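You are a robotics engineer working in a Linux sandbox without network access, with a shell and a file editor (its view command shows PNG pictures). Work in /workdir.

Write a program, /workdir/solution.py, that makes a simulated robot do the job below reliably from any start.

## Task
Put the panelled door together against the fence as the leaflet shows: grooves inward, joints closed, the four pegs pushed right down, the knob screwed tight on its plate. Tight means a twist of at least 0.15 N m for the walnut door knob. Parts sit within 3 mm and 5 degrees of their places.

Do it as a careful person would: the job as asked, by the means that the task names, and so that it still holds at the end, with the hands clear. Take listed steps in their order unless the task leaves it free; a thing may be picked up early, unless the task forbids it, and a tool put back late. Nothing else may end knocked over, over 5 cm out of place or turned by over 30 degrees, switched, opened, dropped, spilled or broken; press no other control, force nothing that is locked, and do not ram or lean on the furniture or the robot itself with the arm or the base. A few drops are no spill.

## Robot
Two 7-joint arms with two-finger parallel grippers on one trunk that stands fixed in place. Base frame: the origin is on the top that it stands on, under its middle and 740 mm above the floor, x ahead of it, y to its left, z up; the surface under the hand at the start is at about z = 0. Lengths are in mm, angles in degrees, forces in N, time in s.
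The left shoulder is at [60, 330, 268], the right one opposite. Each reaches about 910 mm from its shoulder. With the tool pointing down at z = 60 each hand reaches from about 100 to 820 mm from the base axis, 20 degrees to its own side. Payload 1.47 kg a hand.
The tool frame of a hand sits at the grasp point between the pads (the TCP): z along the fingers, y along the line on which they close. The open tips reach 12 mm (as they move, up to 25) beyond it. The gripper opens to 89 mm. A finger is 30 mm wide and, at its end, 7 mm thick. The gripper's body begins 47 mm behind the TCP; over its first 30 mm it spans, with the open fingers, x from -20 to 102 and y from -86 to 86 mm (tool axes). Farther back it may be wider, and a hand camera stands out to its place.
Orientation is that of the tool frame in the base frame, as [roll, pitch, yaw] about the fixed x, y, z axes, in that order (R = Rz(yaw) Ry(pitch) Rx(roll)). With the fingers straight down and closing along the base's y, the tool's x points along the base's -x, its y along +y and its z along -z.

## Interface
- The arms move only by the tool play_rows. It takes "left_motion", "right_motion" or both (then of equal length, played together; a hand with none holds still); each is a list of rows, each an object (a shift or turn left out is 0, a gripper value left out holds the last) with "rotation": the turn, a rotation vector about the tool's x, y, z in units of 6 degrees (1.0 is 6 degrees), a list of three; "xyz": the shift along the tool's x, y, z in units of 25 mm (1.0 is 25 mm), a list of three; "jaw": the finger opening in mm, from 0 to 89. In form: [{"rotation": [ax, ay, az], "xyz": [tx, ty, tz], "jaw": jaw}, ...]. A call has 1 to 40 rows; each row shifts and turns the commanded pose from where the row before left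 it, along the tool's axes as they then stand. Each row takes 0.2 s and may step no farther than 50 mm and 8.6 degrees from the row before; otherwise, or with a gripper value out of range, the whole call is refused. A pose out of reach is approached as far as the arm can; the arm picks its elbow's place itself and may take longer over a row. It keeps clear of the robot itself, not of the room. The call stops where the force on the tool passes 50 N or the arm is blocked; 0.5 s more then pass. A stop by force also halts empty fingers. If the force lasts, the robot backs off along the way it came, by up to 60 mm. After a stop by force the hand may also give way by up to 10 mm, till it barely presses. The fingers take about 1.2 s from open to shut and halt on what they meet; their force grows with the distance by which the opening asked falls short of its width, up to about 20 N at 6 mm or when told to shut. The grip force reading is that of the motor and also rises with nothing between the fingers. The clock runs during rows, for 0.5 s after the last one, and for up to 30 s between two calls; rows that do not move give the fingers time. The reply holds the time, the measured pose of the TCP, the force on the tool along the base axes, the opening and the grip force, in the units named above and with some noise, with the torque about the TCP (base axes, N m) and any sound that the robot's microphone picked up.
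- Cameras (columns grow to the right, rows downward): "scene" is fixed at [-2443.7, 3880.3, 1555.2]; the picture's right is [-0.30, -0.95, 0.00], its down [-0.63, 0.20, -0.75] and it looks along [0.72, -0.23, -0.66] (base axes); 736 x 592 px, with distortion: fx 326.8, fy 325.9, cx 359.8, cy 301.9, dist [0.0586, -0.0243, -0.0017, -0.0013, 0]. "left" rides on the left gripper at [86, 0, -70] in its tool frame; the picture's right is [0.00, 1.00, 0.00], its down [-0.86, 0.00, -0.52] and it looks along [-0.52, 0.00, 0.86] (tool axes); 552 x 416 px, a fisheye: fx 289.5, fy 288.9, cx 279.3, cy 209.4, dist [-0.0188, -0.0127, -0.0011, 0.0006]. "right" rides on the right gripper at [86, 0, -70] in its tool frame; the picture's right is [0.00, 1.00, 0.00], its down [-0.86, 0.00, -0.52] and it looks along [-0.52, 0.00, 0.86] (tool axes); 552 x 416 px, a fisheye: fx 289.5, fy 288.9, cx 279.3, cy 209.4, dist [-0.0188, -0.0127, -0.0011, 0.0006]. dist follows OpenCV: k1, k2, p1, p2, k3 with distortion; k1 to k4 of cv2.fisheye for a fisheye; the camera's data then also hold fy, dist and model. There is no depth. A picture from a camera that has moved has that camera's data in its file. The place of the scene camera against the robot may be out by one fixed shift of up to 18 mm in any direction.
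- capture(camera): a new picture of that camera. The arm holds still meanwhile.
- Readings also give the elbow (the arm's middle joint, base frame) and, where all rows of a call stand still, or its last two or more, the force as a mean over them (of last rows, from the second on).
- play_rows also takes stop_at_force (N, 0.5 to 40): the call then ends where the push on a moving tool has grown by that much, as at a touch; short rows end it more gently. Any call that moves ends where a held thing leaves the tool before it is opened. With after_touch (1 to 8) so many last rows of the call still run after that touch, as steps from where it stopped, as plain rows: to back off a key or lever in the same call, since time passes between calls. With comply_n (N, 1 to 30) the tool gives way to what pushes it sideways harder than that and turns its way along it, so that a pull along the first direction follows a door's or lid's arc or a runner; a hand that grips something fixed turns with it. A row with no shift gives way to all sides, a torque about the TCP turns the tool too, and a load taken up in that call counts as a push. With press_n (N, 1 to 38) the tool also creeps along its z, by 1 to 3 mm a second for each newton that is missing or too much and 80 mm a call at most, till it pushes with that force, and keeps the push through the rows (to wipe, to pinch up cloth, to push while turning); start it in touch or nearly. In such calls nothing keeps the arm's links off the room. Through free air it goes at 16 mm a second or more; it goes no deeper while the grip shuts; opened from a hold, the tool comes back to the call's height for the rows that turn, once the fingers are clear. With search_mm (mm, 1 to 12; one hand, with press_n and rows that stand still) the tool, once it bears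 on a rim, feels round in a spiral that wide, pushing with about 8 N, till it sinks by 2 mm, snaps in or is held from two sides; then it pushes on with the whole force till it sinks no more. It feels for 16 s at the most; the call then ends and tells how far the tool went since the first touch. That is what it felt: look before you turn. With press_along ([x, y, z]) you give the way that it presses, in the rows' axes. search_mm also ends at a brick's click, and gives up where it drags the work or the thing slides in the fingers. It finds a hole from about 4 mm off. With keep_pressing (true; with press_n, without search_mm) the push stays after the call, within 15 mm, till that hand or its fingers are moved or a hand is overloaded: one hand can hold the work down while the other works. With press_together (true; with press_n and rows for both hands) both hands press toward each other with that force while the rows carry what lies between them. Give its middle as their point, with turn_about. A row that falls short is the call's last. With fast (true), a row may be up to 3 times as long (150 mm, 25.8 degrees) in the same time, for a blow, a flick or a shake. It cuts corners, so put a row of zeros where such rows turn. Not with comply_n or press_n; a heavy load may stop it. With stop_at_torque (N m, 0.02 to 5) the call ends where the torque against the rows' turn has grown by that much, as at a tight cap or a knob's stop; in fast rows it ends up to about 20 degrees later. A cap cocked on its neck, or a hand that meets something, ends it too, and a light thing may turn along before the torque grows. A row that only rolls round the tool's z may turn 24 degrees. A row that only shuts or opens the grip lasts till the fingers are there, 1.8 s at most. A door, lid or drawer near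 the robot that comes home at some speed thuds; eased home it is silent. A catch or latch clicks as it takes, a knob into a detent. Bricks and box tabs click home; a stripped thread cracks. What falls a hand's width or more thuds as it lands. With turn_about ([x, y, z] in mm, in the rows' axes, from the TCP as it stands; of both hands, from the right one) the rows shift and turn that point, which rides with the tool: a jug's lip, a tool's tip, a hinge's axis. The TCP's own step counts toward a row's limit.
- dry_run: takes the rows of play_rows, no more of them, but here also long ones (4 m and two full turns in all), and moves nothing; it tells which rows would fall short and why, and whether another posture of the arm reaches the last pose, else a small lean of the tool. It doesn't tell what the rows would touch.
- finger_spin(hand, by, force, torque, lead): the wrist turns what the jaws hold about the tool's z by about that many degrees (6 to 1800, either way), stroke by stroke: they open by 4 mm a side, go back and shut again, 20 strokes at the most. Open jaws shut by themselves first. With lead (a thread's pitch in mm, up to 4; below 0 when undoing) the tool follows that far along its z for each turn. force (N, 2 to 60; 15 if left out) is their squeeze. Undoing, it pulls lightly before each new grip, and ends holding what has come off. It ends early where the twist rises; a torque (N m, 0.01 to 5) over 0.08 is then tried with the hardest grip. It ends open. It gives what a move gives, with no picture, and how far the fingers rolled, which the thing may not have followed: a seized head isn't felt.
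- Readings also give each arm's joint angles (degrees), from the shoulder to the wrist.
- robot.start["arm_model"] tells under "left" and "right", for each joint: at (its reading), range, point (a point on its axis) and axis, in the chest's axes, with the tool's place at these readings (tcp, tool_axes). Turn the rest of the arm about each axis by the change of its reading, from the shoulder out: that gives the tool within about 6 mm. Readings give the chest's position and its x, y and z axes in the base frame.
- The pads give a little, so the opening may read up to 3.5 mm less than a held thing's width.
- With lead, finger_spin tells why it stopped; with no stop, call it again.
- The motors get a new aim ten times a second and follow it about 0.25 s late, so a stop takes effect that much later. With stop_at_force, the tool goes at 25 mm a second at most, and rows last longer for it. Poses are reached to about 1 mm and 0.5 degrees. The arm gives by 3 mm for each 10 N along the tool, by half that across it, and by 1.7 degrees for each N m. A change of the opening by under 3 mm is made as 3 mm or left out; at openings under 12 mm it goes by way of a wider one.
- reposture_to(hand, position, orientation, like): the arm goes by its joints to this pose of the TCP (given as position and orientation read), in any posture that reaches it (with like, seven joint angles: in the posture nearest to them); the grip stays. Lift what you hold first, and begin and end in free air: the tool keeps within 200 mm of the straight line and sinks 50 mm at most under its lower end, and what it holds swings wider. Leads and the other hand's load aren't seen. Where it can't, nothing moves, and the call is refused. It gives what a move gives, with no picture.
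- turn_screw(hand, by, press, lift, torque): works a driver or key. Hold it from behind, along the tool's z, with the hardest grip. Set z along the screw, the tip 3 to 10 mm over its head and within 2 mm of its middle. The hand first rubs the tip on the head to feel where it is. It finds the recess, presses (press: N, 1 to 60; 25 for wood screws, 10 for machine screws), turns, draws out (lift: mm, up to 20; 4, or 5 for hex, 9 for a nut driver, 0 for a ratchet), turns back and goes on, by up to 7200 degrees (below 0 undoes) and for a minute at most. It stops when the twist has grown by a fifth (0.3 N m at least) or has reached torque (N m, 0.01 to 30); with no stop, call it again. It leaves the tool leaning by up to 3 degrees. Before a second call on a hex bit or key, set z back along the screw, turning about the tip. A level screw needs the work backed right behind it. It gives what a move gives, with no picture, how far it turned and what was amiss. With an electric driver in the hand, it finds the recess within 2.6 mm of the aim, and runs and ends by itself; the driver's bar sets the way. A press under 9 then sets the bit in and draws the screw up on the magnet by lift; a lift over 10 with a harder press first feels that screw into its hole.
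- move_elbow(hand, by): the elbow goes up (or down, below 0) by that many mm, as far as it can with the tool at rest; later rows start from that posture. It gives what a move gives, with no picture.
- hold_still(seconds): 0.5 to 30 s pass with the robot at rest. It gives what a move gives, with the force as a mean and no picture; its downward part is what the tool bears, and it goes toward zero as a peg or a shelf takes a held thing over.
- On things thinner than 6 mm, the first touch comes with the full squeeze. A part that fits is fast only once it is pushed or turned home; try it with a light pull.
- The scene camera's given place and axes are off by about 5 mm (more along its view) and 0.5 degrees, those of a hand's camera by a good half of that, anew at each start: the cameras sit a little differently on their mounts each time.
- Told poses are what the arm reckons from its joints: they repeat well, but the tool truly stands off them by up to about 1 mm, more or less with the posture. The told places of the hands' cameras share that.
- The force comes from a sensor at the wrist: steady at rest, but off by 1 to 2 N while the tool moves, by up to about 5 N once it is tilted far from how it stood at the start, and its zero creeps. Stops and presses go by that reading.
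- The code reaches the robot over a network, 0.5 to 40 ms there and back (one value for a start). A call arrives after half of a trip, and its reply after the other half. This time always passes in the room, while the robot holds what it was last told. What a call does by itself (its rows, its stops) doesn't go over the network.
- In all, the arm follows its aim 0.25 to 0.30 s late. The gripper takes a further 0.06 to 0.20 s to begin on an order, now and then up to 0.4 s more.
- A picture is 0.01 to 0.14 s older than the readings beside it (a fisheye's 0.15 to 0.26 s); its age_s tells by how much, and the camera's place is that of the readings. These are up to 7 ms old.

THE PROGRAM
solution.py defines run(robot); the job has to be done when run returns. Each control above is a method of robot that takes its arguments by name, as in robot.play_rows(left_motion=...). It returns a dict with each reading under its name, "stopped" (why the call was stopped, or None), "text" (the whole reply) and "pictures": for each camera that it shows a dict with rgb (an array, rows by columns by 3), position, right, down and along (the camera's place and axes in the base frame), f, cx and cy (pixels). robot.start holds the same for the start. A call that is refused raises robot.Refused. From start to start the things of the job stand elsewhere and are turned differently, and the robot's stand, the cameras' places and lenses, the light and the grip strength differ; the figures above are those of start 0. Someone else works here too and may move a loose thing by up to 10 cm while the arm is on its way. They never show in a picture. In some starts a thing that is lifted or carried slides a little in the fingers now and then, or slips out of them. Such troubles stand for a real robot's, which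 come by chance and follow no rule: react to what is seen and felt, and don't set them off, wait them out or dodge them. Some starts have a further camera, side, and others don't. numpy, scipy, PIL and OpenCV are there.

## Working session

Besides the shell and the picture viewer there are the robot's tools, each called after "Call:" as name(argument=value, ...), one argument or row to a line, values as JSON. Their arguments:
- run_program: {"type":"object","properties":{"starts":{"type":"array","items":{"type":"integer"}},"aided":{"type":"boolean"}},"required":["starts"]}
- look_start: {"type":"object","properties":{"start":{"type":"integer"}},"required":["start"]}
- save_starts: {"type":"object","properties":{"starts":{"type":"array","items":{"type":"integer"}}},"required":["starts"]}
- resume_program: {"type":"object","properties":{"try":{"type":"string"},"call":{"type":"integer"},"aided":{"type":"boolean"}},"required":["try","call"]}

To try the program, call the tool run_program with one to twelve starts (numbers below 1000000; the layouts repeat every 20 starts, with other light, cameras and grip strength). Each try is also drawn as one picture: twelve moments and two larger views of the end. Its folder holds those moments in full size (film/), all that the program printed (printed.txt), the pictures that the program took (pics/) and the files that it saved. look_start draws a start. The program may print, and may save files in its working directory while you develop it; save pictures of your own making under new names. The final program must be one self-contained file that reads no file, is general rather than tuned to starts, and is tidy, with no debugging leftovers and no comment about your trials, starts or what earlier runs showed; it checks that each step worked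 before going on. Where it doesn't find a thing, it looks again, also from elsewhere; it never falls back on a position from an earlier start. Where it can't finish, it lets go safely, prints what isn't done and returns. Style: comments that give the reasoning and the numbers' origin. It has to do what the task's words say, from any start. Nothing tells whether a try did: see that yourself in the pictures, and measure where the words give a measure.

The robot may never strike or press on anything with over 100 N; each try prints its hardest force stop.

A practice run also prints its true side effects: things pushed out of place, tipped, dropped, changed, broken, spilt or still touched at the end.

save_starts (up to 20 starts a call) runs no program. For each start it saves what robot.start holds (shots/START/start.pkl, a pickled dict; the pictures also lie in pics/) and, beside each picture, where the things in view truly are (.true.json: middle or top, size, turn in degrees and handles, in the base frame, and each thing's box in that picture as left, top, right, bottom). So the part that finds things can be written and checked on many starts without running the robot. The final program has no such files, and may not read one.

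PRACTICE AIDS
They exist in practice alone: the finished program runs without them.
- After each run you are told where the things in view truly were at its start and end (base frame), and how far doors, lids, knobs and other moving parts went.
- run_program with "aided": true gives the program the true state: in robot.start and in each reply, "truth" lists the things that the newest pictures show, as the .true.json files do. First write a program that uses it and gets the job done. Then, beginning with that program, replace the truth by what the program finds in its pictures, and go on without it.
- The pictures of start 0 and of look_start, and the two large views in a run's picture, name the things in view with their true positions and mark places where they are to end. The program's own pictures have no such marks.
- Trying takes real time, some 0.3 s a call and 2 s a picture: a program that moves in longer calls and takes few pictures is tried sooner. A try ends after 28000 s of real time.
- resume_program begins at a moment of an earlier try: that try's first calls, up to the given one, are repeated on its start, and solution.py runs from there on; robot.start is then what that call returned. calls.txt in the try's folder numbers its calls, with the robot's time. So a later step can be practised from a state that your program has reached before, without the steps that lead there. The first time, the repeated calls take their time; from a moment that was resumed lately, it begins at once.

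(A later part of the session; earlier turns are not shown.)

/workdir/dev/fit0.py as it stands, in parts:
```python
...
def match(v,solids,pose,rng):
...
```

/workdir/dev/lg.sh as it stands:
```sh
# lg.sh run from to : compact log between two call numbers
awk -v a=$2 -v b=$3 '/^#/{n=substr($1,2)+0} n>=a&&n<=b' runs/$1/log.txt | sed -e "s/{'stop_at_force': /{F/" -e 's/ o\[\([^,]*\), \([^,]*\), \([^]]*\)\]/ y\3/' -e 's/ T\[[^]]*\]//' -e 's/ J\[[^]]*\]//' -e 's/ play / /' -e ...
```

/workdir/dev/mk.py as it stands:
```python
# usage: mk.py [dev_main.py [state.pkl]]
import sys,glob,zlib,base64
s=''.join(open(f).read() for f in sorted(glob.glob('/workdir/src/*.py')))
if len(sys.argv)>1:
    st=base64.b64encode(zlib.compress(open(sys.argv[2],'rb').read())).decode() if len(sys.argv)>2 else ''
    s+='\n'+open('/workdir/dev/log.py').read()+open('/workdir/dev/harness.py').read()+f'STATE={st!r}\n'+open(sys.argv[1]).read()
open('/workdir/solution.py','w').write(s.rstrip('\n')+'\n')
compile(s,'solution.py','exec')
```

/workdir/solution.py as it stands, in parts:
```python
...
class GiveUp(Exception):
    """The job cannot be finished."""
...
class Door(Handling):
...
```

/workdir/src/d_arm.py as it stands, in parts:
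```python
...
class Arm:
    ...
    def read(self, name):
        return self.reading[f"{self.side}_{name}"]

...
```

View /workdir/v/a.png

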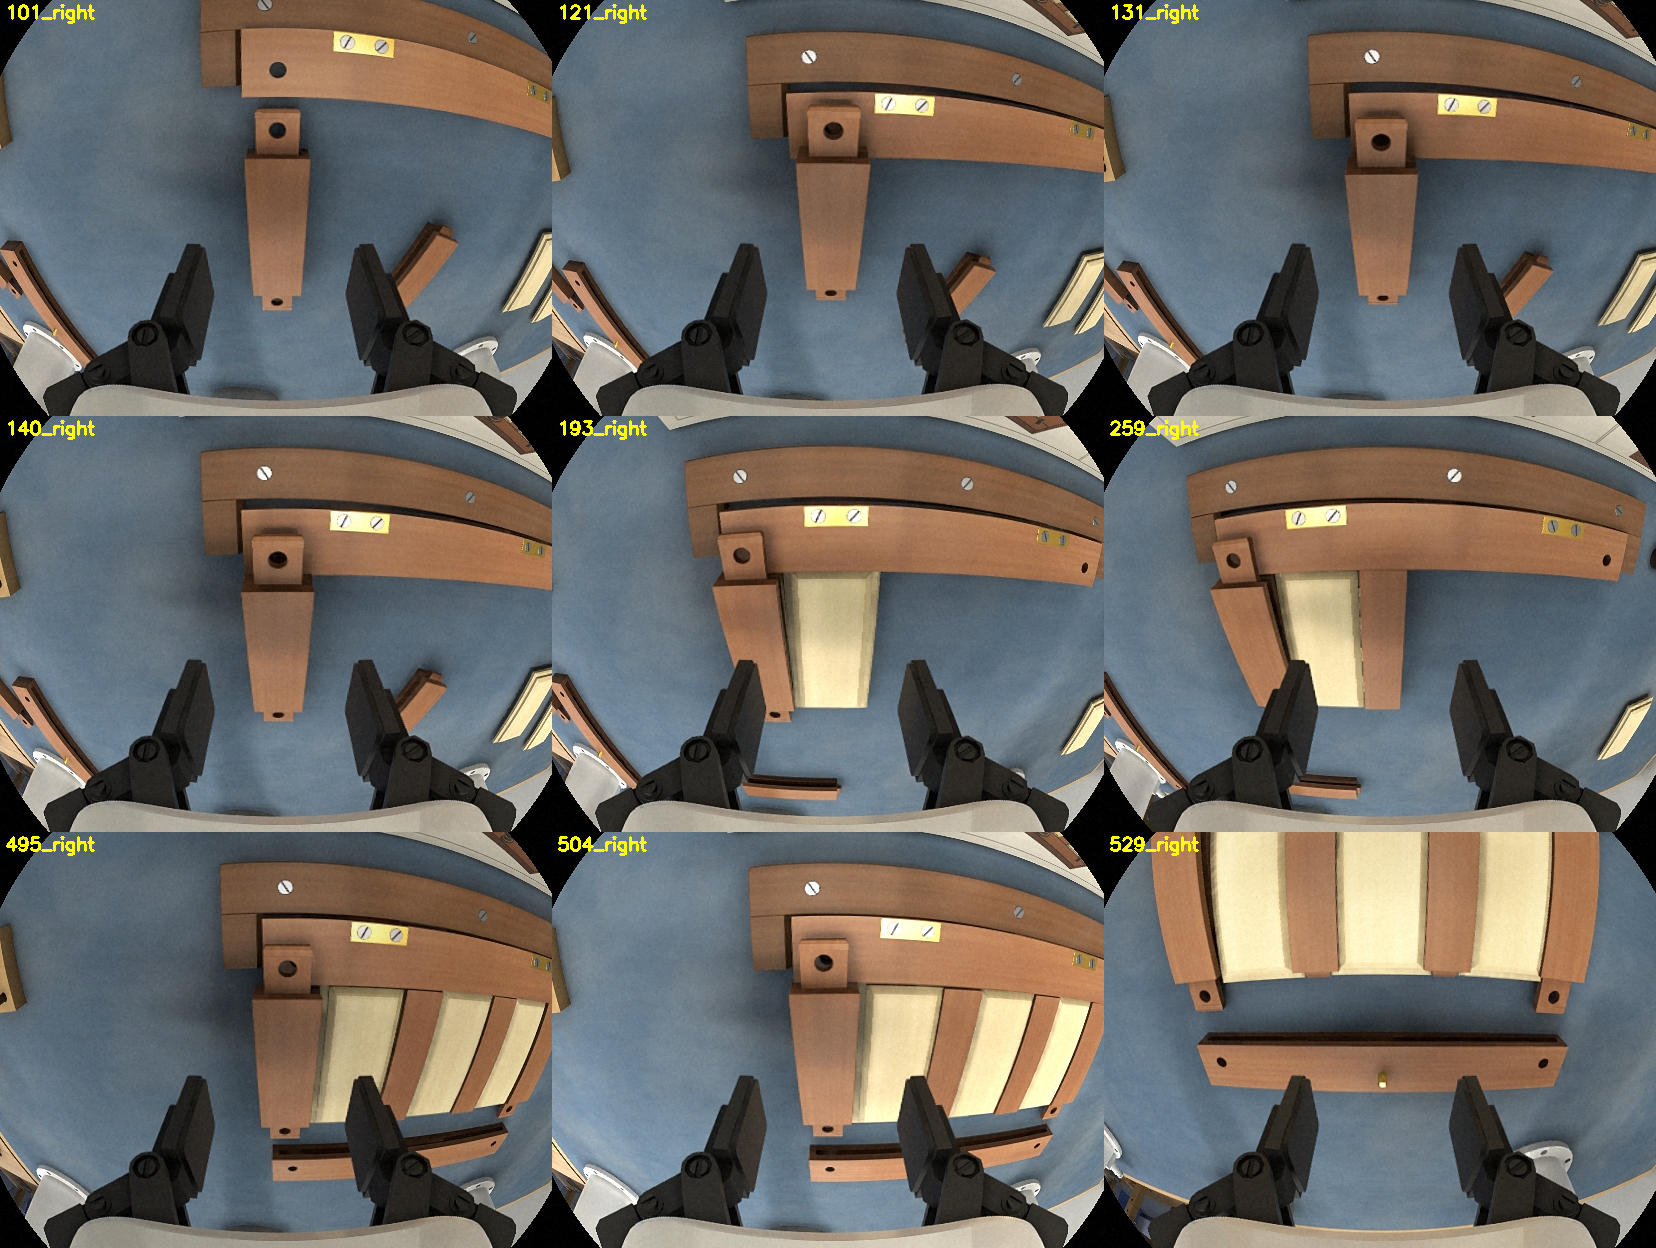

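```bash
cd /workdir; cat dev/m1.py; echo ----; cat dev/m2.py; echo ----; cat dev/m3.py; echo ----; cat dev/harness.py; echo; cat dev/log.py; sed -n 95,142p runs/032_start109/calls.txt | tr '\n' ';'
```

```text
def run(robot):
    import traceback
    spy=Spy(robot); t0=time.time()
    dev_trace(Door,spy,['fit','bring','take','lay','seize','drag','measure','slide','push','survey','find_groove','inspect','peg','plate','knob','square_up','thread','enter','glide','let_go','identify','press_top','screw','sweep','stand_up','look_down','find_fallen'])
    step=Door.step
    def logged(self):
        step(self); dev_state(self,len(self.built))
    Door.step=logged
    clear=Door.clear_hand
    def cleared(self):
        e=sys.exc_info()[1]; spy.log('RETRY',e,'>'.join(x.name for x in traceback.extract_tb(e.__traceback__) if x.name not in('g','logged'))); print('  at call',spy.n,'step',len(self.built)); clear(self); dev_state(self,f'r{spy.n}')
    Door.clear_hand=cleared
    job=dev_load(Door,spy,STATE) if STATE else Door(spy)
    if STATE:
        first=[1]; survey=job.survey
        job.survey=lambda:(first.pop() and None) if first and not RESURVEY else survey()
        job.calibrate=lambda v:None; job.get_up=lambda:None
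    globals()['Door']=lambda r:job
    try: real_run(spy)
    except Exception: print(traceback.format_exc()[-700:])
    spy.save(); print('real',round(time.time()-t0))
----

def run(robot):
    import traceback
    spy=Spy(robot); t0=time.time()
    dev_trace(Door,spy,['fit','bring','take','lay','seize','drag','measure','slide','push','survey','find_groove','inspect','peg','plate','knob','square_up','thread','enter','glide','let_go','identify','press_top','screw','sweep','stand_up','look_down','find_fallen'])
    step=Door.step
    def logged(self):
        step(self); dev_state(self,len(self.built))
    Door.step=logged
    clear=Door.clear_hand
    def cleared(self):
        e=sys.exc_info()[1]; spy.log('RETRY',e,'>'.join(x.name for x in traceback.extract_tb(e.__traceback__) if x.name not in('g','logged'))); print('  at call',spy.n,'step',len(self.built)); clear(self); dev_state(self,f'r{spy.n}')
    Door.clear_hand=cleared
    job=dev_load(Door,spy,STATE) if STATE else Door(spy)
    if STATE:
        first=[1]; survey=job.survey
        job.survey=lambda:(first.pop() and None) if first and not RESURVEY else survey()
        job.calibrate=lambda v:None; job.get_up=lambda:None
    globals()['Door']=lambda r:job
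    try: real_run(spy)
    except Exception: print(traceback.format_exc()[-700:])
    spy.save(); print('real',round(time.time()-t0))

RESURVEY=True
----

def run(robot):
    import traceback
    spy=Spy(robot); t0=time.time()
    dev_trace(Door,spy,['fit','bring','take','lay','seize','drag','measure','slide','push','survey','find_groove','inspect','peg','plate','knob','square_up','thread','enter','glide','let_go','identify','press_top','screw','sweep','stand_up','look_down','find_fallen'])
    step=Door.step
    def logged(self):
        step(self); dev_state(self,len(self.built))
    Door.step=logged
    clear=Door.clear_hand
    def cleared(self):
        e=sys.exc_info()[1]; spy.log('RETRY',e,'>'.join(x.name for x in traceback.extract_tb(e.__traceback__) if x.name not in('g','logged'))); print('  at call',spy.n,'step',len(self.built)); clear(self); dev_state(self,f'r{spy.n}')
    Door.clear_hand=cleared
    job=dev_load(Door,spy,STATE) if STATE else Door(spy)
    if STATE:
        first=[1]; survey=job.survey
        job.survey=lambda:(first.pop() and None) if first and not RESURVEY else survey()
        job.calibrate=lambda v:None; job.get_up=lambda:None
    globals()['Door']=lambda r:job
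    try: real_run(spy)
    except Exception: print(traceback.format_exc()[-700:])
    spy.save(); print('real',round(time.time()-t0))

RESURVEY=True

def stop(self): raise GiveUp('dev stop')
Door.step=stop
----
def dev_state(job,name):
    d={k:v for k,v in job.__dict__.items() if k not in('robot','arms','right','left','working','held','failed','carrying','survey','calibrate','get_up')}
    pk=lambda t:(t.kind,t.pose,t.z)
    d['fixed']={k:pk(t) for k,t in job.fixed.items()}; d['built']=[pk(t) for t in job.built]; d['loose']=[pk(t) for t in job.loose]
    d['arms']=[{k:v for k,v in a.__dict__.items() if k not in('robot','reading')} for a in job.arms]; d['working']=job.working and job.working.side
    pickle.dump(d,open(f'state_{name}.pkl','wb')); job.robot.log('=== state',name,'after call',job.robot.n)
def dev_load(cls,spy,blob_):
    import zlib,base64
    d=pickle.loads(zlib.decompress(base64.b64decode(blob_))); job=cls.__new__(cls); job.robot=spy; arms=[]
    for a in d.pop('arms'):
        arm=Arm.__new__(Arm); arm.__dict__.update(a); arm.robot=spy; arm.reading=spy.start; arms.append(arm)
    job.failed=[]; job.carrying=None; job.table=d['clutter']==0; job.__dict__.update(d); job.arms=job.right,job.left=tuple(arms); job.held=None
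    job.working={'right':arms[0],'left':arms[1],None:None}[d['working']]
    job.fixed={k:Thing(*t) for k,t in d['fixed'].items()}; job.built=[Thing(*t) for t in d['built']]; job.loose=[Thing(*t) for t in d['loose']]
    if 'right_position' not in spy.start:
        r=spy.play_rows(right_motion=[{}])
        for a in arms: a.reading=r
    for a in arms:
        if np.abs(a.measured()-a.pose)[:3].max()>5: a.pose=a.unwound(a.measured()); a.jaw=a.read('opening')
        a.goal=a.pose
    job.table=job.table*(GRID[...,0]>66)
    job.working=min(arms,key=lambda a:a.pose[2])
    return job
def dev_trace(cls,spy,names):
    for n in names:
        def wrapit(f,n=n):
            def g(self,*a,**k):
                show=lambda x:(f'{x.kind}{x.pose.round(1)}'+(f'z{x.z:.0f}' if abs(x.z)>.5 else '') if isinstance(x,Thing) else x.side if isinstance(x,Arm) else f'G({x.arm.side},{x.offset:.1f},{x.turn})' if isinstance(x,Grip) else '..' if isinstance(x,(list,View,Hold,Survey)) else str(x))
                spy.log('>',n,*map(show,a))
                r=f(self,*a,**k)
                if n=='measure': spy.log('<',show(a[1]))
                if n=='inspect': spy.log('  off',a[0],np.array(r))
                if n=='look_down': spy.log('<',show(r))
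                if n=='find_fallen': spy.log('  built',len(self.built),*map(show,self.loose))
                return r
            return g
        if hasattr(cls,n): setattr(cls,n,wrapit(getattr(cls,n)))
import sys
real_run=run
RESURVEY=False
def bare_arm(spy,side):
    a=Arm.__new__(Arm); a.robot=spy; a.side=side; a.reading=spy.start; a.shoulder=np.array([60,330 if side=='left' else -330,268.]); a.camera_error=np.zeros(6); a.jaw=0; a.pose=np.zeros(6); a.pose=a.unwound(a.measured()); return a

import pickle, time
np.set_printoptions(precision=2,suppress=True,linewidth=200)
class Spy:
    """wraps the robot: logs every call and keeps pictures"""
    def __init__(s,robot,start=None):
        s._r=robot; s.Refused=robot.Refused; s.start=start or robot.start; s.pics=[]; s.n=0; s.last=dict(robot.start); s.f=open('log.txt','w'); s.tag=''; s.truth=None
    def log(s,*a): print(*a,file=s.f,flush=True)
    def __getattr__(s,name):
        fn=getattr(s._r,name)
        def call(**k):
            r=fn(**k); s.n+=1
            if r.get('truth'): s.truth=r['truth']
            if name=='capture':
                h=k['camera']; p=dict(r['pictures'][h]); p.update(hand=h,n=s.n,tag=s.tag,truth=r.get('truth'),reading={a:b for a,b in s.last.items() if a.startswith(h)})
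                s.pics.append(p); s.log(f"#{s.n} capture {h} -> pic {len(s.pics)-1}")
            elif name!='dry_run':
                s.last=r; h=k.get('hand') or ('left' if 'left_motion' in k else 'right')
                o={a:b for a,b in k.items() if 'motion' not in a and a not in('hand','like','position','orientation')}
                extra={a:b for a,b in r.items() if not a.startswith(('left','right','chest','head')) and a not in('text','clock','stopped','truth','pictures')}
                g=lambda n:r[h+'_'+n]
                s.log(f"#{s.n} {name[:4]} {h[0]} {o or ''} t{r['clock']} p{g('position')} o{g('orientation')} F{g('force')} T{g('torque')} w{g('opening')} g{g('finger_force')} J{[int(x) for x in g('joint angles')]} e{[int(x) for x in g('elbow')]} {(r['stopped'] or '')[:150]} {extra or ''}")
            return r
        return call
    def save(s): pickle.dump(s.pics,open('pics.pkl','wb'))
95 197.9 s play_rows;96 199.9 s play_rows;97 200.0 s capture;98 202.1 s play_rows;99 204.8 s play_rows;100 206.0 s play_rows;101 211.2 s play_rows;102 215.7 s play_rows;103 217.2 s play_rows;104 218.7 s play_rows;105 220.8 s play_rows;106 220.8 s capture;107 222.9 s play_rows;108 225.7 s play_rows;109 226.8 s play_rows;110 228.2 s play_rows;111 229.7 s play_rows;112 231.1 s play_rows;113 233.2 s play_rows;114 233.2 s capture;115 238.8 s play_rows;116 240.0 s move_elbow;117 240.0 s capture;118 242.8 s play_rows;119 244.0 s play_rows;120 245.0 s play_rows;121 248.2 s play_rows;122 250.1 s play_rows;123 251.3 s play_rows;124 252.7 s play_rows;125 252.7 s capture;126 254.5 s play_rows;127 255.5 s move_elbow;128 258.7 s play_rows;129 259.7 s move_elbow;130 261.7 s play_rows;131 262.6 s move_elbow;132 264.6 s play_rows;133 268.1 s play_rows;134 270.7 s play_rows;135 270.7 s capture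;136 273.5 s play_rows;137 275.2 s play_rows;138 276.2 s play_rows;139 278.8 s play_rows;140 280.7 s play_rows;141 282.1 s play_rows;142 283.5 s play_rows;
```

```bash
cd /workdir; cp solution.py v/final_032.py; (cat dev/m1.py; cat <<'E'

STOP_AT=2
_step=Door.step
def stop(self):
    if len(self.built)>=STOP_AT: raise GiveUp('dev stop')
    _step(self)
Door.step=stop
E
) > dev/m4.py; python3 dev/mk.py dev/m4.py
```

```text
(no output)
```

Call:
run_program(
  starts=[109],
  aided=true,
)

```text
start 109: the program ran to its end; ended at 208 s after 98 calls; force stops 0; side effects: none; picture: runs/033_start109/film.png
truly, at the start (base frame, mm): hinge stile middle [185.0, 125.0, 9.0], turned -10.0 degrees; knob stile middle [155.0, 237.0, 14.0], turned -177.0 degrees; end rail middle [215.0, -27.0, 9.0], turned 152.0 degrees; narrow rail middle [370.0, -444.0, 9.0], turned 97.0 degrees; end rail middle [265.0, 339.0, 9.0], turned 30.0 degrees; narrow rail middle [263.0, -153.0, 9.0], turned 160.0 degrees; maple panel middle [248.0, -347.0, 9.0], turned -178.0 degrees; maple panel middle [193.0, -458.0, 9.0], turned 9.0 degrees; maple panel middle [216.0, -639.0, 9.0], turned -45.0 degrees; walnut peg middle [408.0, 237.0, 23.0], turned -90.0 degrees; walnut peg middle [452.0, 237.0, 23.0], turned -90.0 degrees; walnut peg middle [408.0, 193.0, 23.0], turned -90.0 degrees; walnut peg middle [452.0, 193.0, 23.0], turned -90.0 degrees; brass knob plate middle [375.0, -560.0, 12.0], turned -90.0 degrees; walnut door knob middle [425.0, -362.0, 14.0], turned -25.0 degrees; door leaflet middle [587.0, -203.0, 133.0], turned -90.0 degrees
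truly, at the end (base frame, mm): hinge stile middle [422.0, -160.0, 9.0], turned 90.0 degrees; knob stile middle [155.0, 237.0, 14.0], turned -177.0 degrees; end rail middle [350.0, -47.0, 9.0], turned -180.0 degrees; narrow rail middle [370.0, -444.0, 9.0], turned 97.0 degrees; end rail middle [265.0, 339.0, 9.0], turned 30.0 degrees; narrow rail middle [263.0, -153.0, 9.0], turned 160.0 degrees; maple panel middle [248.0, -347.0, 9.0], turned -178.0 degrees; maple panel middle [193.0, -458.0, 9.0], turned 9.0 degrees; maple panel middle [216.0, -639.0, 9.0], turned -45.0 degrees; walnut peg middle [408.0, 237.0, 23.0], turned -90.0 degrees; walnut peg middle [452.0, 237.0, 23.0], turned -90.0 degrees; walnut peg middle [408.0, 193.0, 23.0], turned -90.0 degrees; walnut peg middle [452.0, 193.0, 23.0], turned -90.0 degrees; brass knob plate middle [375.0, -560.0, 12.0], turned -90.0 degrees; walnut door knob middle [425.0, -362.0, 14.0], turned -25.0 degrees; door leaflet middle [587.0, -203.0, 133.0], turned -90.0 degrees
Stopped: dev stop. Not done: panel, narrow rail, panel, narrow rail, panel, end rail, knob stile, peg, peg, peg, peg, plate, knob.
  at call 97 step 2
real 353
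```

```bash
cd /workdir; sed -n 66,100p runs/032_start109/calls.txt | tr '\n' ';'; echo; W=200 bash dev/lg.sh 033_start109 68 97 x
```

```text
66 149.8 s play_rows;67 149.8 s capture;68 156.4 s play_rows;69 157.6 s move_elbow;70 157.7 s capture;71 160.4 s play_rows;72 162.2 s play_rows;73 163.1 s play_rows;74 165.3 s play_rows;75 167.3 s play_rows;76 168.5 s play_rows;77 169.8 s play_rows;78 169.8 s capture;79 171.6 s play_rows;80 171.6 s capture;81 173.7 s play_rows;82 176.4 s play_rows;83 177.6 s play_rows;84 178.9 s play_rows;85 180.3 s play_rows;86 181.9 s play_rows;87 183.5 s play_rows;88 185.0 s play_rows;89 186.5 s play_rows;90 188.1 s play_rows;91 189.6 s play_rows;92 191.2 s play_rows;93 195.5 s play_rows;94 196.5 s play_rows;95 197.9 s play_rows;96 199.9 s play_rows;97 200.0 s capture;98 202.1 s play_rows;99 204.8 s play_rows;100 206.0 s play_rows;
#68 cap right -> pic 17
< end rail[215.7 -27.2 151.5]
> bring end rail[215.7 -27.2 151.5] ..
> take end rail[215.7 -27.2 151.5] G(right,0.0,0)
#69 r t161.8 p[215.3,-26.7,74.7] y-28.4 F[0.1,0.7,0.1] w45.6 g0.1 
#70 cap right -> pic 18
< end rail[214.8 -27.5 151.5]
> seize end rail[214.8 -27.5 151.5] G(right,0.0,0)
#71 r {F8.0} t164.7 p[214.3,-26.7,27.4] y-28.3 F[0.2,0.4,0.0] w45.6 g0.1 
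#72 r t165.8 p[214.3,-26.7,27.4] y-28.3 F[0.2,0.5,0.1] w36.0 g20.8 
#73 r t166.8 p[214.2,-26.3,59.9] y-28.3 F[0.3,0.7,-0.4] w36.0 g20.8 
> lay end rail[215. -27. 151.6]z32 G(right,0.8,0) end rail[315.8 -48.6 180.1]
#74 r t169.0 p[315.2,-49.7,59.0] y-0.1 F[0.1,0.6,-0.3] w36.0 g20.6 
#75 r {F10.0} t171.3 p[315.7,-48.4,27.4] y-0.1 F[0.3,0.7,0.0] w36.0 g21.2 stopped in row 7 (right hand): the force on the tool changed by as much as was asked; the commanded pose now lies on the row's
#76 r t172.3 p[315.7,-48.4,27.3] y-0.1 F[0.2,0.6,0.2] w47.1 g0.0 
#77 r t173.7 p[315.3,-49.0,73.8] y-0.1 F[0.1,0.4,-0.2] w47.1 g0.0 
#78 cap right -> pic 19
< end rail[316.2 -49.1 179.8]
> inspect 1 end rail[316.2 -49.1 179.8] ..
#79 r t175.5 p[341.1,-48.8,95.4] y0.4 F[0.2,0.8,-0.3] w60.5 g0.1 
#80 cap right -> pic 20
< end rail[316.1 -49. 179.8]
 off 1 [-33.91 -0.78 -0.28]
> enter 1 end rail[316.1 -49. 179.8] G(right,79.5,0) ..
> seize end rail[316.1 -49. 179.8] G(right,79.5,0) .. 7
#81 r t177.6 p[236.4,-48.7,74.1] y-0.2 F[0.1,0.6,-0.1] w31.3 g0.1 
#82 r {F8.0} t180.4 p[236.4,-48.7,27.4] y-0.2 F[0.2,0.6,0.0] w31.3 g0.1 
#83 r t181.5 p[236.4,-48.8,27.5] y-0.3 F[0.1,0.3,0.3] w23.9 g20.8 
> glide 1 end rail[316.2 -49. 179.8] G(right,79.7,0) .. -30 0.0 10
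#84 r {F10.0} t182.9 p[240.1,-47.9,27.7] y0.3 F[0.1,0.5,0.1] w23.9 g20.9 
> glide 1 end rail[319.9 -47.9 180.1] G(right,79.7,0) .. 4 0.0 8
#85 r {F8.0} t187.4 p[270.4,-48.2,27.8] y0.5 F[-0.6,0.5,0.3] w23.9 g20.6 stopped in row 20 (right hand): the force on the tool changed by as much as was asked; the commanded pose now lies on the row's
#86 r t188.9 p[270.4,-48.2,27.8] y0.5 F[0.0,0.6,0.0] w28.5 g0.2 
#87 r t190.3 p[270.6,-48.5,74.3] y0.5 F[0.2,0.6,-0.2] w28.5 g0.1 
> inspect 1 end rail[350.1 -47.5 180.5] ..
#88 r t192.4 p[369.6,-47.2,95.6] y0.1 F[0.1,0.8,-0.1] w60.5 g0.1 
#89 cap right -> pic 21
< end rail[350.5 -48.1 180.7]
 off 1 [ 0.69 -0.63 0.59]
> enter 1 end rail[350.5 -48.1 180.7] G(right,79.5,0) ..
> seize end rail[350.5 -48.1 180.7] G(right,79.5,0) .. 7
#90 r t194.6 p[271.3,-49.4,74.5] y0.5 F[0.2,0.7,-0.1] w31.3 g0.0 
#91 r {F8.0} t197.3 p[271.0,-48.3,28.8] y0.6 F[0.2,1.0,0.1] w31.3 g0.1 
#92 r t198.5 p[270.6,-48.7,28.4] y0.6 F[0.1,0.6,-0.1] w23.9 g20.9 
> glide 1 end rail[350.9 -47.7 180.6] G(right,79.9,0) .. 4 1.4429878299511953 8
#93 r {F8.0} t199.8 p[271.1,-47.0,28.2] y0.0 F[-5.4,-0.5,2.8] w23.9 g20.6 
#94 r t201.2 p[271.0,-47.0,28.2] y0.0 F[0.2,0.6,-0.1] w28.5 g0.0 
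#95 r t202.6 p[274.1,-46.2,75.0] y0.0 F[0.2,0.6,-0.2] w28.5 g0.1 
> inspect 1 end rail[353.8 -46. 180.1] ..
#96 r t204.8 p[370.1,-45.7,94.8] y0.0 F[0.2,0.6,-0.3] w60.5 g0.1 
#97 cap right -> pic 22
< end rail[350.6 -47.4 180. ]
 off 1 [ 0.91 -0.07 -0.05]
=== state 2 after call 97
RETRY dev stop run>build>stop
> let_go
=== state r97 after call 97
```

```bash
cd /workdir; cat > dev/peek.py <<'E'
def run(robot):
    s=robot.start
    for k in ('clock','stopped','right_position','right_orientation','right_force','right_torque','right_opening','right_finger_force','right_joint angles'):
        print(k,s.get(k),end='; ')
    r=robot.capture(camera='right')
    print([(t['name'],t['centre'],t['yaw'],t['tilt']) for t in r['truth'] if 'end rail' in t['name'] or 'hinge' in t['name']])
E
cp dev/peek.py solution.py
```

```text
(no output)
```

Call:
resume_program(
  try="032_start109",
  call=82,
  aided=true,
)

```text
start 109: the program ran to its end; ended at 176 s after 1 calls; force stops 0; side effects: none; picture: runs/034_start109/film.png
truly, at the start (base frame, mm): hinge stile middle [185.0, 125.0, 9.0], turned -10.0 degrees; knob stile middle [155.0, 237.0, 14.0], turned -177.0 degrees; end rail middle [215.0, -27.0, 9.0], turned 152.0 degrees; narrow rail middle [370.0, -444.0, 9.0], turned 97.0 degrees; end rail middle [265.0, 339.0, 9.0], turned 30.0 degrees; narrow rail middle [263.0, -153.0, 9.0], turned 160.0 degrees; maple panel middle [248.0, -347.0, 9.0], turned -178.0 degrees; maple panel middle [193.0, -458.0, 9.0], turned 9.0 degrees; maple panel middle [216.0, -639.0, 9.0], turned -45.0 degrees; walnut peg middle [408.0, 237.0, 23.0], turned -90.0 degrees; walnut peg middle [452.0, 237.0, 23.0], turned -90.0 degrees; walnut peg middle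 [408.0, 193.0, 23.0], turned -90.0 degrees; walnut peg middle [452.0, 193.0, 23.0], turned -90.0 degrees; brass knob plate middle [375.0, -560.0, 12.0], turned -90.0 degrees; walnut door knob middle [425.0, -362.0, 14.0], turned -25.0 degrees; door leaflet middle [587.0, -203.0, 133.0], turned -90.0 degrees
truly, at the end (base frame, mm): hinge stile middle [422.0, -160.0, 9.0], turned 90.0 degrees; knob stile middle [155.0, 237.0, 14.0], turned -177.0 degrees; end rail middle [317.0, -47.0, 9.0], turned -180.0 degrees; narrow rail middle [370.0, -444.0, 9.0], turned 97.0 degrees; end rail middle [265.0, 339.0, 9.0], turned 30.0 degrees; narrow rail middle [263.0, -153.0, 9.0], turned 160.0 degrees; maple panel middle [248.0, -347.0, 9.0], turned -178.0 degrees; walnut peg middle [408.0, 237.0, 23.0], turned -90.0 degrees; walnut peg middle [452.0, 237.0, 23.0], turned -90.0 degrees; walnut peg middle [408.0, 193.0, 23.0], turned -90.0 degrees; walnut peg middle [452.0, 193.0, 23.0], turned -90.0 degrees; brass knob plate middle [375.0, -560.0, 12.0], turned -90.0 degrees; walnut door knob middle [425.0, -362.0, 14.0], turned -25.0 degrees; door leaflet middle [587.0, -203.0, 133.0], turned -90.0 degrees
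clock 176.4; stopped None; right_position [236.7, -46.7, 28.8]; right_orientation [-180.0, 0.0, 0.2]; right_force [0.2, 0.6, 0.0]; right_torque [-0.08, 0.04, 0.0]; right_opening 31.3; right_finger_force 0.1; right_joint angles [-14.3, 0.5, 72.2, 157.0, -1.2, 22.8, 58.7]; [('hinge stile', [422.0, -160.0, 9.0], 90.0, 0), ('end rail', [317.0, -47.0, 9.0], -180.0, 0), ('end rail', [265.0, 339.0, 9.0], 30.0, 0)]
```

Call:
resume_program(
  try="032_start109",
  call=83,
  aided=true,
)

```text
start 109: the program ran to its end; ended at 178 s after 1 calls; force stops 0; side effects: door rail0 is still touched; picture: runs/035_start109/film.png
truly, at the start (base frame, mm): hinge stile middle [185.0, 125.0, 9.0], turned -10.0 degrees; knob stile middle [155.0, 237.0, 14.0], turned -177.0 degrees; end rail middle [215.0, -27.0, 9.0], turned 152.0 degrees; narrow rail middle [370.0, -444.0, 9.0], turned 97.0 degrees; end rail middle [265.0, 339.0, 9.0], turned 30.0 degrees; narrow rail middle [263.0, -153.0, 9.0], turned 160.0 degrees; maple panel middle [248.0, -347.0, 9.0], turned -178.0 degrees; maple panel middle [193.0, -458.0, 9.0], turned 9.0 degrees; maple panel middle [216.0, -639.0, 9.0], turned -45.0 degrees; walnut peg middle [408.0, 237.0, 23.0], turned -90.0 degrees; walnut peg middle [452.0, 237.0, 23.0], turned -90.0 degrees; walnut peg middle [408.0, 193.0, 23.0], turned -90.0 degrees; walnut peg middle [452.0, 193.0, 23.0], turned -90.0 degrees; brass knob plate middle [375.0, -560.0, 12.0], turned -90.0 degrees; walnut door knob middle [425.0, -362.0, 14.0], turned -25.0 degrees; door leaflet middle [587.0, -203.0, 133.0], turned -90.0 degrees
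truly, at the end (base frame, mm): hinge stile middle [422.0, -160.0, 9.0], turned 90.0 degrees; knob stile middle [155.0, 237.0, 14.0], turned -177.0 degrees; end rail middle [317.0, -47.0, 9.0], turned 180.0 degrees; narrow rail middle [370.0, -444.0, 9.0], turned 97.0 degrees; end rail middle [265.0, 339.0, 9.0], turned 30.0 degrees; narrow rail middle [263.0, -153.0, 9.0], turned 160.0 degrees; maple panel middle [248.0, -347.0, 9.0], turned -178.0 degrees; maple panel middle [193.0, -458.0, 9.0], turned 9.0 degrees; maple panel middle [216.0, -639.0, 9.0], turned -45.0 degrees; walnut peg middle [408.0, 237.0, 23.0], turned -90.0 degrees; walnut peg middle [452.0, 237.0, 23.0], turned -90.0 degrees; walnut peg middle [408.0, 193.0, 23.0], turned -90.0 degrees; walnut peg middle [452.0, 193.0, 23.0], turned -90.0 degrees; brass knob plate middle [375.0, -560.0, 12.0], turned -90.0 degrees; walnut door knob middle [425.0, -362.0, 14.0], turned -25.0 degrees; door leaflet middle [587.0, -203.0, 133.0], turned -90.0 degrees
clock 177.6; stopped None; right_position [236.6, -46.7, 28.7]; right_orientation [180.0, 0.0, 0.2]; right_force [0.2, 0.7, 0.1]; right_torque [-0.08, 0.02, 0.0]; right_opening 23.9; right_finger_force 20.6; right_joint angles [-14.3, 0.5, 72.1, 157.0, -1.2, 22.8, 58.8]; [('hinge stile', [422.0, -160.0, 9.0], 90.0, 0), ('end rail', [317.0, -47.0, 9.0], 180.0, 0), ('end rail', [265.0, 339.0, 9.0], 30.0, 0)]
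```

Call:
resume_program(
  try="032_start109",
  call=84,
  aided=true,
)

```text
start 109: the program ran to its end; ended at 179 s after 1 calls; force stops 0; side effects: door rail0 is still touched; picture: runs/036_start109/film.png
truly, at the start (base frame, mm): hinge stile middle [185.0, 125.0, 9.0], turned -10.0 degrees; knob stile middle [155.0, 237.0, 14.0], turned -177.0 degrees; end rail middle [215.0, -27.0, 9.0], turned 152.0 degrees; narrow rail middle [370.0, -444.0, 9.0], turned 97.0 degrees; end rail middle [265.0, 339.0, 9.0], turned 30.0 degrees; narrow rail middle [263.0, -153.0, 9.0], turned 160.0 degrees; maple panel middle [248.0, -347.0, 9.0], turned -178.0 degrees; maple panel middle [193.0, -458.0, 9.0], turned 9.0 degrees; maple panel middle [216.0, -639.0, 9.0], turned -45.0 degrees; walnut peg middle [408.0, 237.0, 23.0], turned -90.0 degrees; walnut peg middle [452.0, 237.0, 23.0], turned -90.0 degrees; walnut peg middle [408.0, 193.0, 23.0], turned -90.0 degrees; walnut peg middle [452.0, 193.0, 23.0], turned -90.0 degrees; brass knob plate middle [375.0, -560.0, 12.0], turned -90.0 degrees; walnut door knob middle [425.0, -362.0, 14.0], turned -25.0 degrees; door leaflet middle [587.0, -203.0, 133.0], turned -90.0 degrees
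truly, at the end (base frame, mm): hinge stile middle [422.0, -160.0, 9.0], turned 90.0 degrees; knob stile middle [155.0, 237.0, 14.0], turned -177.0 degrees; end rail middle [320.0, -46.0, 10.0], turned 180.0 degrees; narrow rail middle [370.0, -444.0, 9.0], turned 97.0 degrees; end rail middle [265.0, 339.0, 9.0], turned 30.0 degrees; narrow rail middle [263.0, -153.0, 9.0], turned 160.0 degrees; maple panel middle [248.0, -347.0, 9.0], turned -178.0 degrees; maple panel middle [193.0, -458.0, 9.0], turned 9.0 degrees; maple panel middle [216.0, -639.0, 9.0], turned -45.0 degrees; walnut peg middle [408.0, 237.0, 23.0], turned -90.0 degrees; walnut peg middle [452.0, 237.0, 23.0], turned -90.0 degrees; walnut peg middle [408.0, 193.0, 23.0], turned -90.0 degrees; walnut peg middle [452.0, 193.0, 23.0], turned -90.0 degrees; brass knob plate middle [375.0, -560.0, 12.0], turned -90.0 degrees; walnut door knob middle [425.0, -362.0, 14.0], turned -25.0 degrees; door leaflet middle [587.0, -203.0, 133.0], turned -90.0 degrees
clock 178.9; stopped None; right_position [239.8, -46.1, 28.1]; right_orientation [180.0, -0.1, 0.2]; right_force [-1.8, 0.6, 4.5]; right_torque [-0.14, 0.0, -0.01]; right_opening 23.9; right_finger_force 20.6; right_joint angles [-14.4, 1.9, 71.1, 156.6, -5.0, 22.8, 61.1]; [('hinge stile', [422.0, -160.0, 9.0], 90.0, 0), ('end rail', [320.0, -46.0, 10.0], 180.0, 1), ('end rail', [265.0, 339.0, 9.0], 30.0, 0)]
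```

Call:
resume_program(
  try="032_start109",
  call=85,
  aided=true,
)

```text
start 109: the program ran to its end; ended at 180 s after 1 calls; force stops 0; side effects: door rail0 is still touched; picture: runs/037_start109/film.png
truly, at the start (base frame, mm): hinge stile middle [185.0, 125.0, 9.0], turned -10.0 degrees; knob stile middle [155.0, 237.0, 14.0], turned -177.0 degrees; end rail middle [215.0, -27.0, 9.0], turned 152.0 degrees; narrow rail middle [370.0, -444.0, 9.0], turned 97.0 degrees; end rail middle [265.0, 339.0, 9.0], turned 30.0 degrees; narrow rail middle [263.0, -153.0, 9.0], turned 160.0 degrees; maple panel middle [248.0, -347.0, 9.0], turned -178.0 degrees; maple panel middle [193.0, -458.0, 9.0], turned 9.0 degrees; maple panel middle [216.0, -639.0, 9.0], turned -45.0 degrees; walnut peg middle [408.0, 237.0, 23.0], turned -90.0 degrees; walnut peg middle [452.0, 237.0, 23.0], turned -90.0 degrees; walnut peg middle [408.0, 193.0, 23.0], turned -90.0 degrees; walnut peg middle [452.0, 193.0, 23.0], turned -90.0 degrees; brass knob plate middle [375.0, -560.0, 12.0], turned -90.0 degrees; walnut door knob middle [425.0, -362.0, 14.0], turned -25.0 degrees; door leaflet middle [587.0, -203.0, 133.0], turned -90.0 degrees
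truly, at the end (base frame, mm): hinge stile middle [422.0, -160.0, 9.0], turned 90.0 degrees; knob stile middle [155.0, 237.0, 14.0], turned -177.0 degrees; end rail middle [324.0, -47.0, 11.0], turned 180.0 degrees; narrow rail middle [370.0, -444.0, 9.0], turned 97.0 degrees; end rail middle [265.0, 339.0, 9.0], turned 30.0 degrees; narrow rail middle [263.0, -153.0, 9.0], turned 160.0 degrees; maple panel middle [248.0, -347.0, 9.0], turned -178.0 degrees; maple panel middle [193.0, -458.0, 9.0], turned 9.0 degrees; maple panel middle [216.0, -639.0, 9.0], turned -45.0 degrees; walnut peg middle [408.0, 237.0, 23.0], turned -90.0 degrees; walnut peg middle [452.0, 237.0, 23.0], turned -90.0 degrees; walnut peg middle [408.0, 193.0, 23.0], turned -90.0 degrees; walnut peg middle [452.0, 193.0, 23.0], turned -90.0 degrees; brass knob plate middle [375.0, -560.0, 12.0], turned -90.0 degrees; walnut door knob middle [425.0, -362.0, 14.0], turned -25.0 degrees; door leaflet middle [587.0, -203.0, 133.0], turned -90.0 degrees
clock 180.3; stopped stopped in row 4 (right hand): the force on the tool changed by as much as was asked; the commanded pose now lies on the row's line, as far along as the tool got; right_position [244.7, -47.1, 28.0]; right_orientation [-180.0, 0.0, 0.2]; right_force [-0.3, 0.8, 0.6]; right_torque [-0.1, 0.05, 0.0]; right_opening 23.9; right_finger_force 20.4; right_joint angles [-14.5, 2.9, 70.0, 156.1, -6.9, 23.0, 61.6]; [('hinge stile', [422.0, -160.0, 9.0], 90.0, 0), ('end rail', [324.0, -47.0, 11.0], 180.0, 2), ('end rail', [265.0, 339.0, 9.0], 30.0, 0)]
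```

Call:
resume_program(
  try="032_start109",
  call=88,
  aided=true,
)

```text
start 109: the program ran to its end; ended at 185 s after 1 calls; force stops 0; side effects: door rail0 is still touched; picture: runs/038_start109/film.png
truly, at the start (base frame, mm): hinge stile middle [185.0, 125.0, 9.0], turned -10.0 degrees; knob stile middle [155.0, 237.0, 14.0], turned -177.0 degrees; end rail middle [215.0, -27.0, 9.0], turned 152.0 degrees; narrow rail middle [370.0, -444.0, 9.0], turned 97.0 degrees; end rail middle [265.0, 339.0, 9.0], turned 30.0 degrees; narrow rail middle [263.0, -153.0, 9.0], turned 160.0 degrees; maple panel middle [248.0, -347.0, 9.0], turned -178.0 degrees; maple panel middle [193.0, -458.0, 9.0], turned 9.0 degrees; maple panel middle [216.0, -639.0, 9.0], turned -45.0 degrees; walnut peg middle [408.0, 237.0, 23.0], turned -90.0 degrees; walnut peg middle [452.0, 237.0, 23.0], turned -90.0 degrees; walnut peg middle [408.0, 193.0, 23.0], turned -90.0 degrees; walnut peg middle [452.0, 193.0, 23.0], turned -90.0 degrees; brass knob plate middle [375.0, -560.0, 12.0], turned -90.0 degrees; walnut door knob middle [425.0, -362.0, 14.0], turned -25.0 degrees; door leaflet middle [587.0, -203.0, 133.0], turned -90.0 degrees
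truly, at the end (base frame, mm): hinge stile middle [422.0, -160.0, 9.0], turned 90.0 degrees; knob stile middle [155.0, 237.0, 14.0], turned -177.0 degrees; end rail middle [320.0, -50.0, 11.0], turned 180.0 degrees; narrow rail middle [370.0, -444.0, 9.0], turned 97.0 degrees; end rail middle [265.0, 339.0, 9.0], turned 30.0 degrees; narrow rail middle [263.0, -153.0, 9.0], turned 160.0 degrees; maple panel middle [248.0, -347.0, 9.0], turned -178.0 degrees; maple panel middle [193.0, -458.0, 9.0], turned 9.0 degrees; maple panel middle [216.0, -639.0, 9.0], turned -45.0 degrees; walnut peg middle [408.0, 237.0, 23.0], turned -90.0 degrees; walnut peg middle [452.0, 237.0, 23.0], turned -90.0 degrees; walnut peg middle [408.0, 193.0, 23.0], turned -90.0 degrees; walnut peg middle [452.0, 193.0, 23.0], turned -90.0 degrees; brass knob plate middle [375.0, -560.0, 12.0], turned -90.0 degrees; walnut door knob middle [425.0, -362.0, 14.0], turned -25.0 degrees; door leaflet middle [587.0, -203.0, 133.0], turned -90.0 degrees
clock 185.0; stopped None; right_position [240.6, -49.6, 27.7]; right_orientation [180.0, 0.1, 0.2]; right_force [0.2, 0.8, 0.0]; right_torque [-0.12, 0.07, 0.01]; right_opening 23.9; right_finger_force 20.6; right_joint angles [-14.9, 1.1, 71.5, 157.0, -2.5, 22.7, 58.7]; [('hinge stile', [422.0, -160.0, 9.0], 90.0, 0), ('end rail', [320.0, -50.0, 11.0], 180.0, 2), ('end rail', [265.0, 339.0, 9.0], 30.0, 0)]
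```

```bash
cd /workdir; cat > dev/rails.py <<'E'
import glob,re,sys
for f in sorted(sum((glob.glob(f'runs/{p}*/log.txt') for p in sys.argv[1:]),[])):
    L=open(f).read().split('\n'); out=[]
    for i,l in enumerate(L):
        m=re.match(r'> enter (\d) end rail',l)
        if not m: continue
        s=[]; j=i+1; tag=''
        while j<len(L) and not L[j].startswith(('> inspect','RETRY')):
            if L[j].startswith('> glide'): tag='g'+L[j].split()[-3]
            p=re.search(r'p\[([^]]*)\] o\[([^]]*)\] F\[([^]]*)\].* w([\d.]+) g([\d.]+)',L[j])
            if p and float(p[5])>10:
                z=float(p[1].split(',')[2]); F=[float(x) for x in p[3].split(',')]
                s.append(f"{tag}{'' if tag else 'z'}:{z:.1f}/{F[2]:.0f}" if not tag else f"{tag}:{z-z0:+.1f}/{F[2]:.0f}")
                if not tag: z0=z
            j+=1
        out.append(m[1]+' '+' '.join(s))
    print(f.split('/')[1][4:],' | '.join(out))
E
python3 dev/rails.py 030 031
```

```text
start65 1 z:27.9/-0 g-30:+0.1/0 g4:-0.2/0 | 7 z:27.8/0 g-30:+0.0/0 g-30:+0.0/0 g4:+0.2/1
start66 1 z:28.8/0 g-30:-0.2/4 g4:-0.2/1 | 7 z:28.8/0 g-30:+0.1/2 g-30:-0.1/3 g4:-0.1/3 | 7 z:28.1/-0 g4:+0.0/0
start68 1 z:27.9/-0 g-30:+0.0/0 g4:-0.1/3 | 7 z:28.3/-0 g-30:+0.1/2 g-30:+0.0/3 g4:+0.0/4 | 7 z:27.9/0 g4:+0.0/1 | 1 
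start69 1 z:28.7/1 g-30:-0.4/3 g4:-0.4/0 g-30:-0.5/3 g4:-0.5/1 | 1 z:27.5/0 g4:-0.1/1 | 1 z:27.7/0 g4:+0.1/1 | 7 z:28.1/0 g-30:+0.0/0 g-30:+0.0/0 g4:-0.1/2 | 7 z:27.8/0 g4:+0.1/1
start71 1 z:28.6/-0 g-30:+0.0/0 g4:-0.1/3 | 7 z:28.5/-0 g-30:+0.0/-0 g-30:-0.1/2 g4:+0.0/1 | 1 z:28.1/-0 g4:-0.3/2
start73 1 z:27.7/0 g-30:+0.0/0 g4:+0.0/0 g-30:+0.2/0 g4:-0.2/3 | 1 z:28.0/0 g4:-0.1/2 | 1 z:28.7/0 g4:-0.1/2 | 1 z:28.2/0 g4:+0.2/3 | 1 z:29.0/0 g4:-0.3/4 | 1 z:28.1/1 g4:-0.2/2 | 1 z:27.6/1 g4:+0.0/3 | 1 z:28.0/1 g4:-0.1/3 | 1 z:28.2/1 g4:-0.2/1 | 7 z:28.1/1 g-30:-0.1/1 g-30:-0.1/1 g4:-0.3/3
start75 1 z:28.5/0 g-30:-0.2/2 g4:-0.1/5 | 7 z:28.1/0 g-30:-0.1/3 g-30:+0.0/3 g4:-0.1/4
start76 1 z:28.4/0 g-30:+0.0/3 g4:+0.0/5 | 7 z:28.5/0 g-30:+0.5/-0 g-30:+0.9/-0 g4:+0.2/0 | 7 z:29.8/0 g4:-0.1/0 | 7 z:29.2/0 g4:+0.0/0
start77 1 z:28.0/0 g-30:+0.0/-0 g4:+0.0/0 | 7 z:31.6/-0 g-30:+0.3/-0 g-30:+0.0/-0 g4:+0.0/-0
start78 1 z:28.6/1 g-30:+0.0/3 g4:-0.1/2 | 7 z:28.0/1 g-30:+0.1/-0 g-30:-0.1/-0 g4:+0.1/1 | 7 z:28.1/-0 g4:-0.1/0 | 1 z:28.1/-0 g4:+0.3/-0 | 1 z:27.5/0 g4:+0.4/0 | 1 z:27.9/-1 g4:+0.0/0 | 1 z:28.1/-0 g4:+0.0/-0 | 1 z:28.0/0 g4:+0.1/0
start80 1 z:28.3/0 g-30:+0.1/2 g4:+0.0/2 | 7 z:28.2/0 g-30:+0.1/0 g-30:+0.1/0 g4:+0.3/2
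start82 1 z:28.0/-0 g-30:+0.1/0 g4:+0.1/3 | 7 z:27.4/1 g-30:+0.1/1 g-30:+0.2/1 g4:+0.2/2 g-30:+0.2/2 g4:+0.2/1
start83 1 z:28.2/0 g-30:+0.0/0 g4:+0.0/2 | 7 z:29.6/1 g-30:+0.2/1 g-30:+0.1/3 g4:+0.0/2
start84 1 z:28.3/0 g-30:+0.0/-0 g4:+0.1/2 | 7 z:29.6/0 g-30:-0.2/0 g-30:-0.1/0 g4:-0.6/1 | 7 z:29.1/0 g4:-0.2/4
start85 1 z:28.8/0 g-30:-0.1/3 g4:-0.2/1 | 7 z:28.2/0 g-30:-0.1/0 g-30:+0.1/0 g4:+0.1/0 g-30:+0.0/2 g4:-0.1/1 g-30:+0.0/0 g4:+0.0/2 | 7 z:28.1/0 g4:+0.0/1
start87 1 z:27.7/0 g-30:+0.0/-0 g4:+0.0/-0 | 7 z:28.1/0 g-30:+0.0/0 g-30:+0.0/0 g4:+0.1/2 | 7 z:28.4/0 g4:-0.2/2
start89 1 z:28.1/0 g-30:+0.2/0 g4:-0.1/1 | 7 z:28.0/0 g-30:+0.1/0 g-30:+0.0/3 g4:+0.0/4
start91 1 z:28.0/1 g-30:+0.4/0 g4:+0.1/1 g-30:+0.0/1 g4:+0.1/1 | 1 z:28.0/0 g4:+0.1/2 | 7 z:28.6/1 g-30:-0.1/1 g-30:-0.2/1 g4:-0.2/4
start93 1 z:28.5/0 g-30:-0.1/0 g4:-0.2/1 | 7 z:28.0/-0 g-30:+0.0/0 g-30:-0.3/0 g4:+0.0/-0
start96 1 z:28.0/0 g-30:+0.0/0 g4:-0.1/3 | 7 z:29.3/-0 g-30:+0.0/-0 g-30:+0.1/-0 g4:+0.0/-0
start97 1 z:28.2/0 g-30:+0.1/0 g4:-0.1/2 | 7 z:31.7/1 g-30:+0.1/1 g-30:-0.2/1 g4:+0.1/2
start98 1 z:28.1/0 g-30:-0.1/0 g4:-0.1/0 | 7 z:28.3/0 g-30:-0.1/2 g-30:-0.3/3 g4:-0.1/2 g-30:-0.3/3 g4:-0.1/5
```

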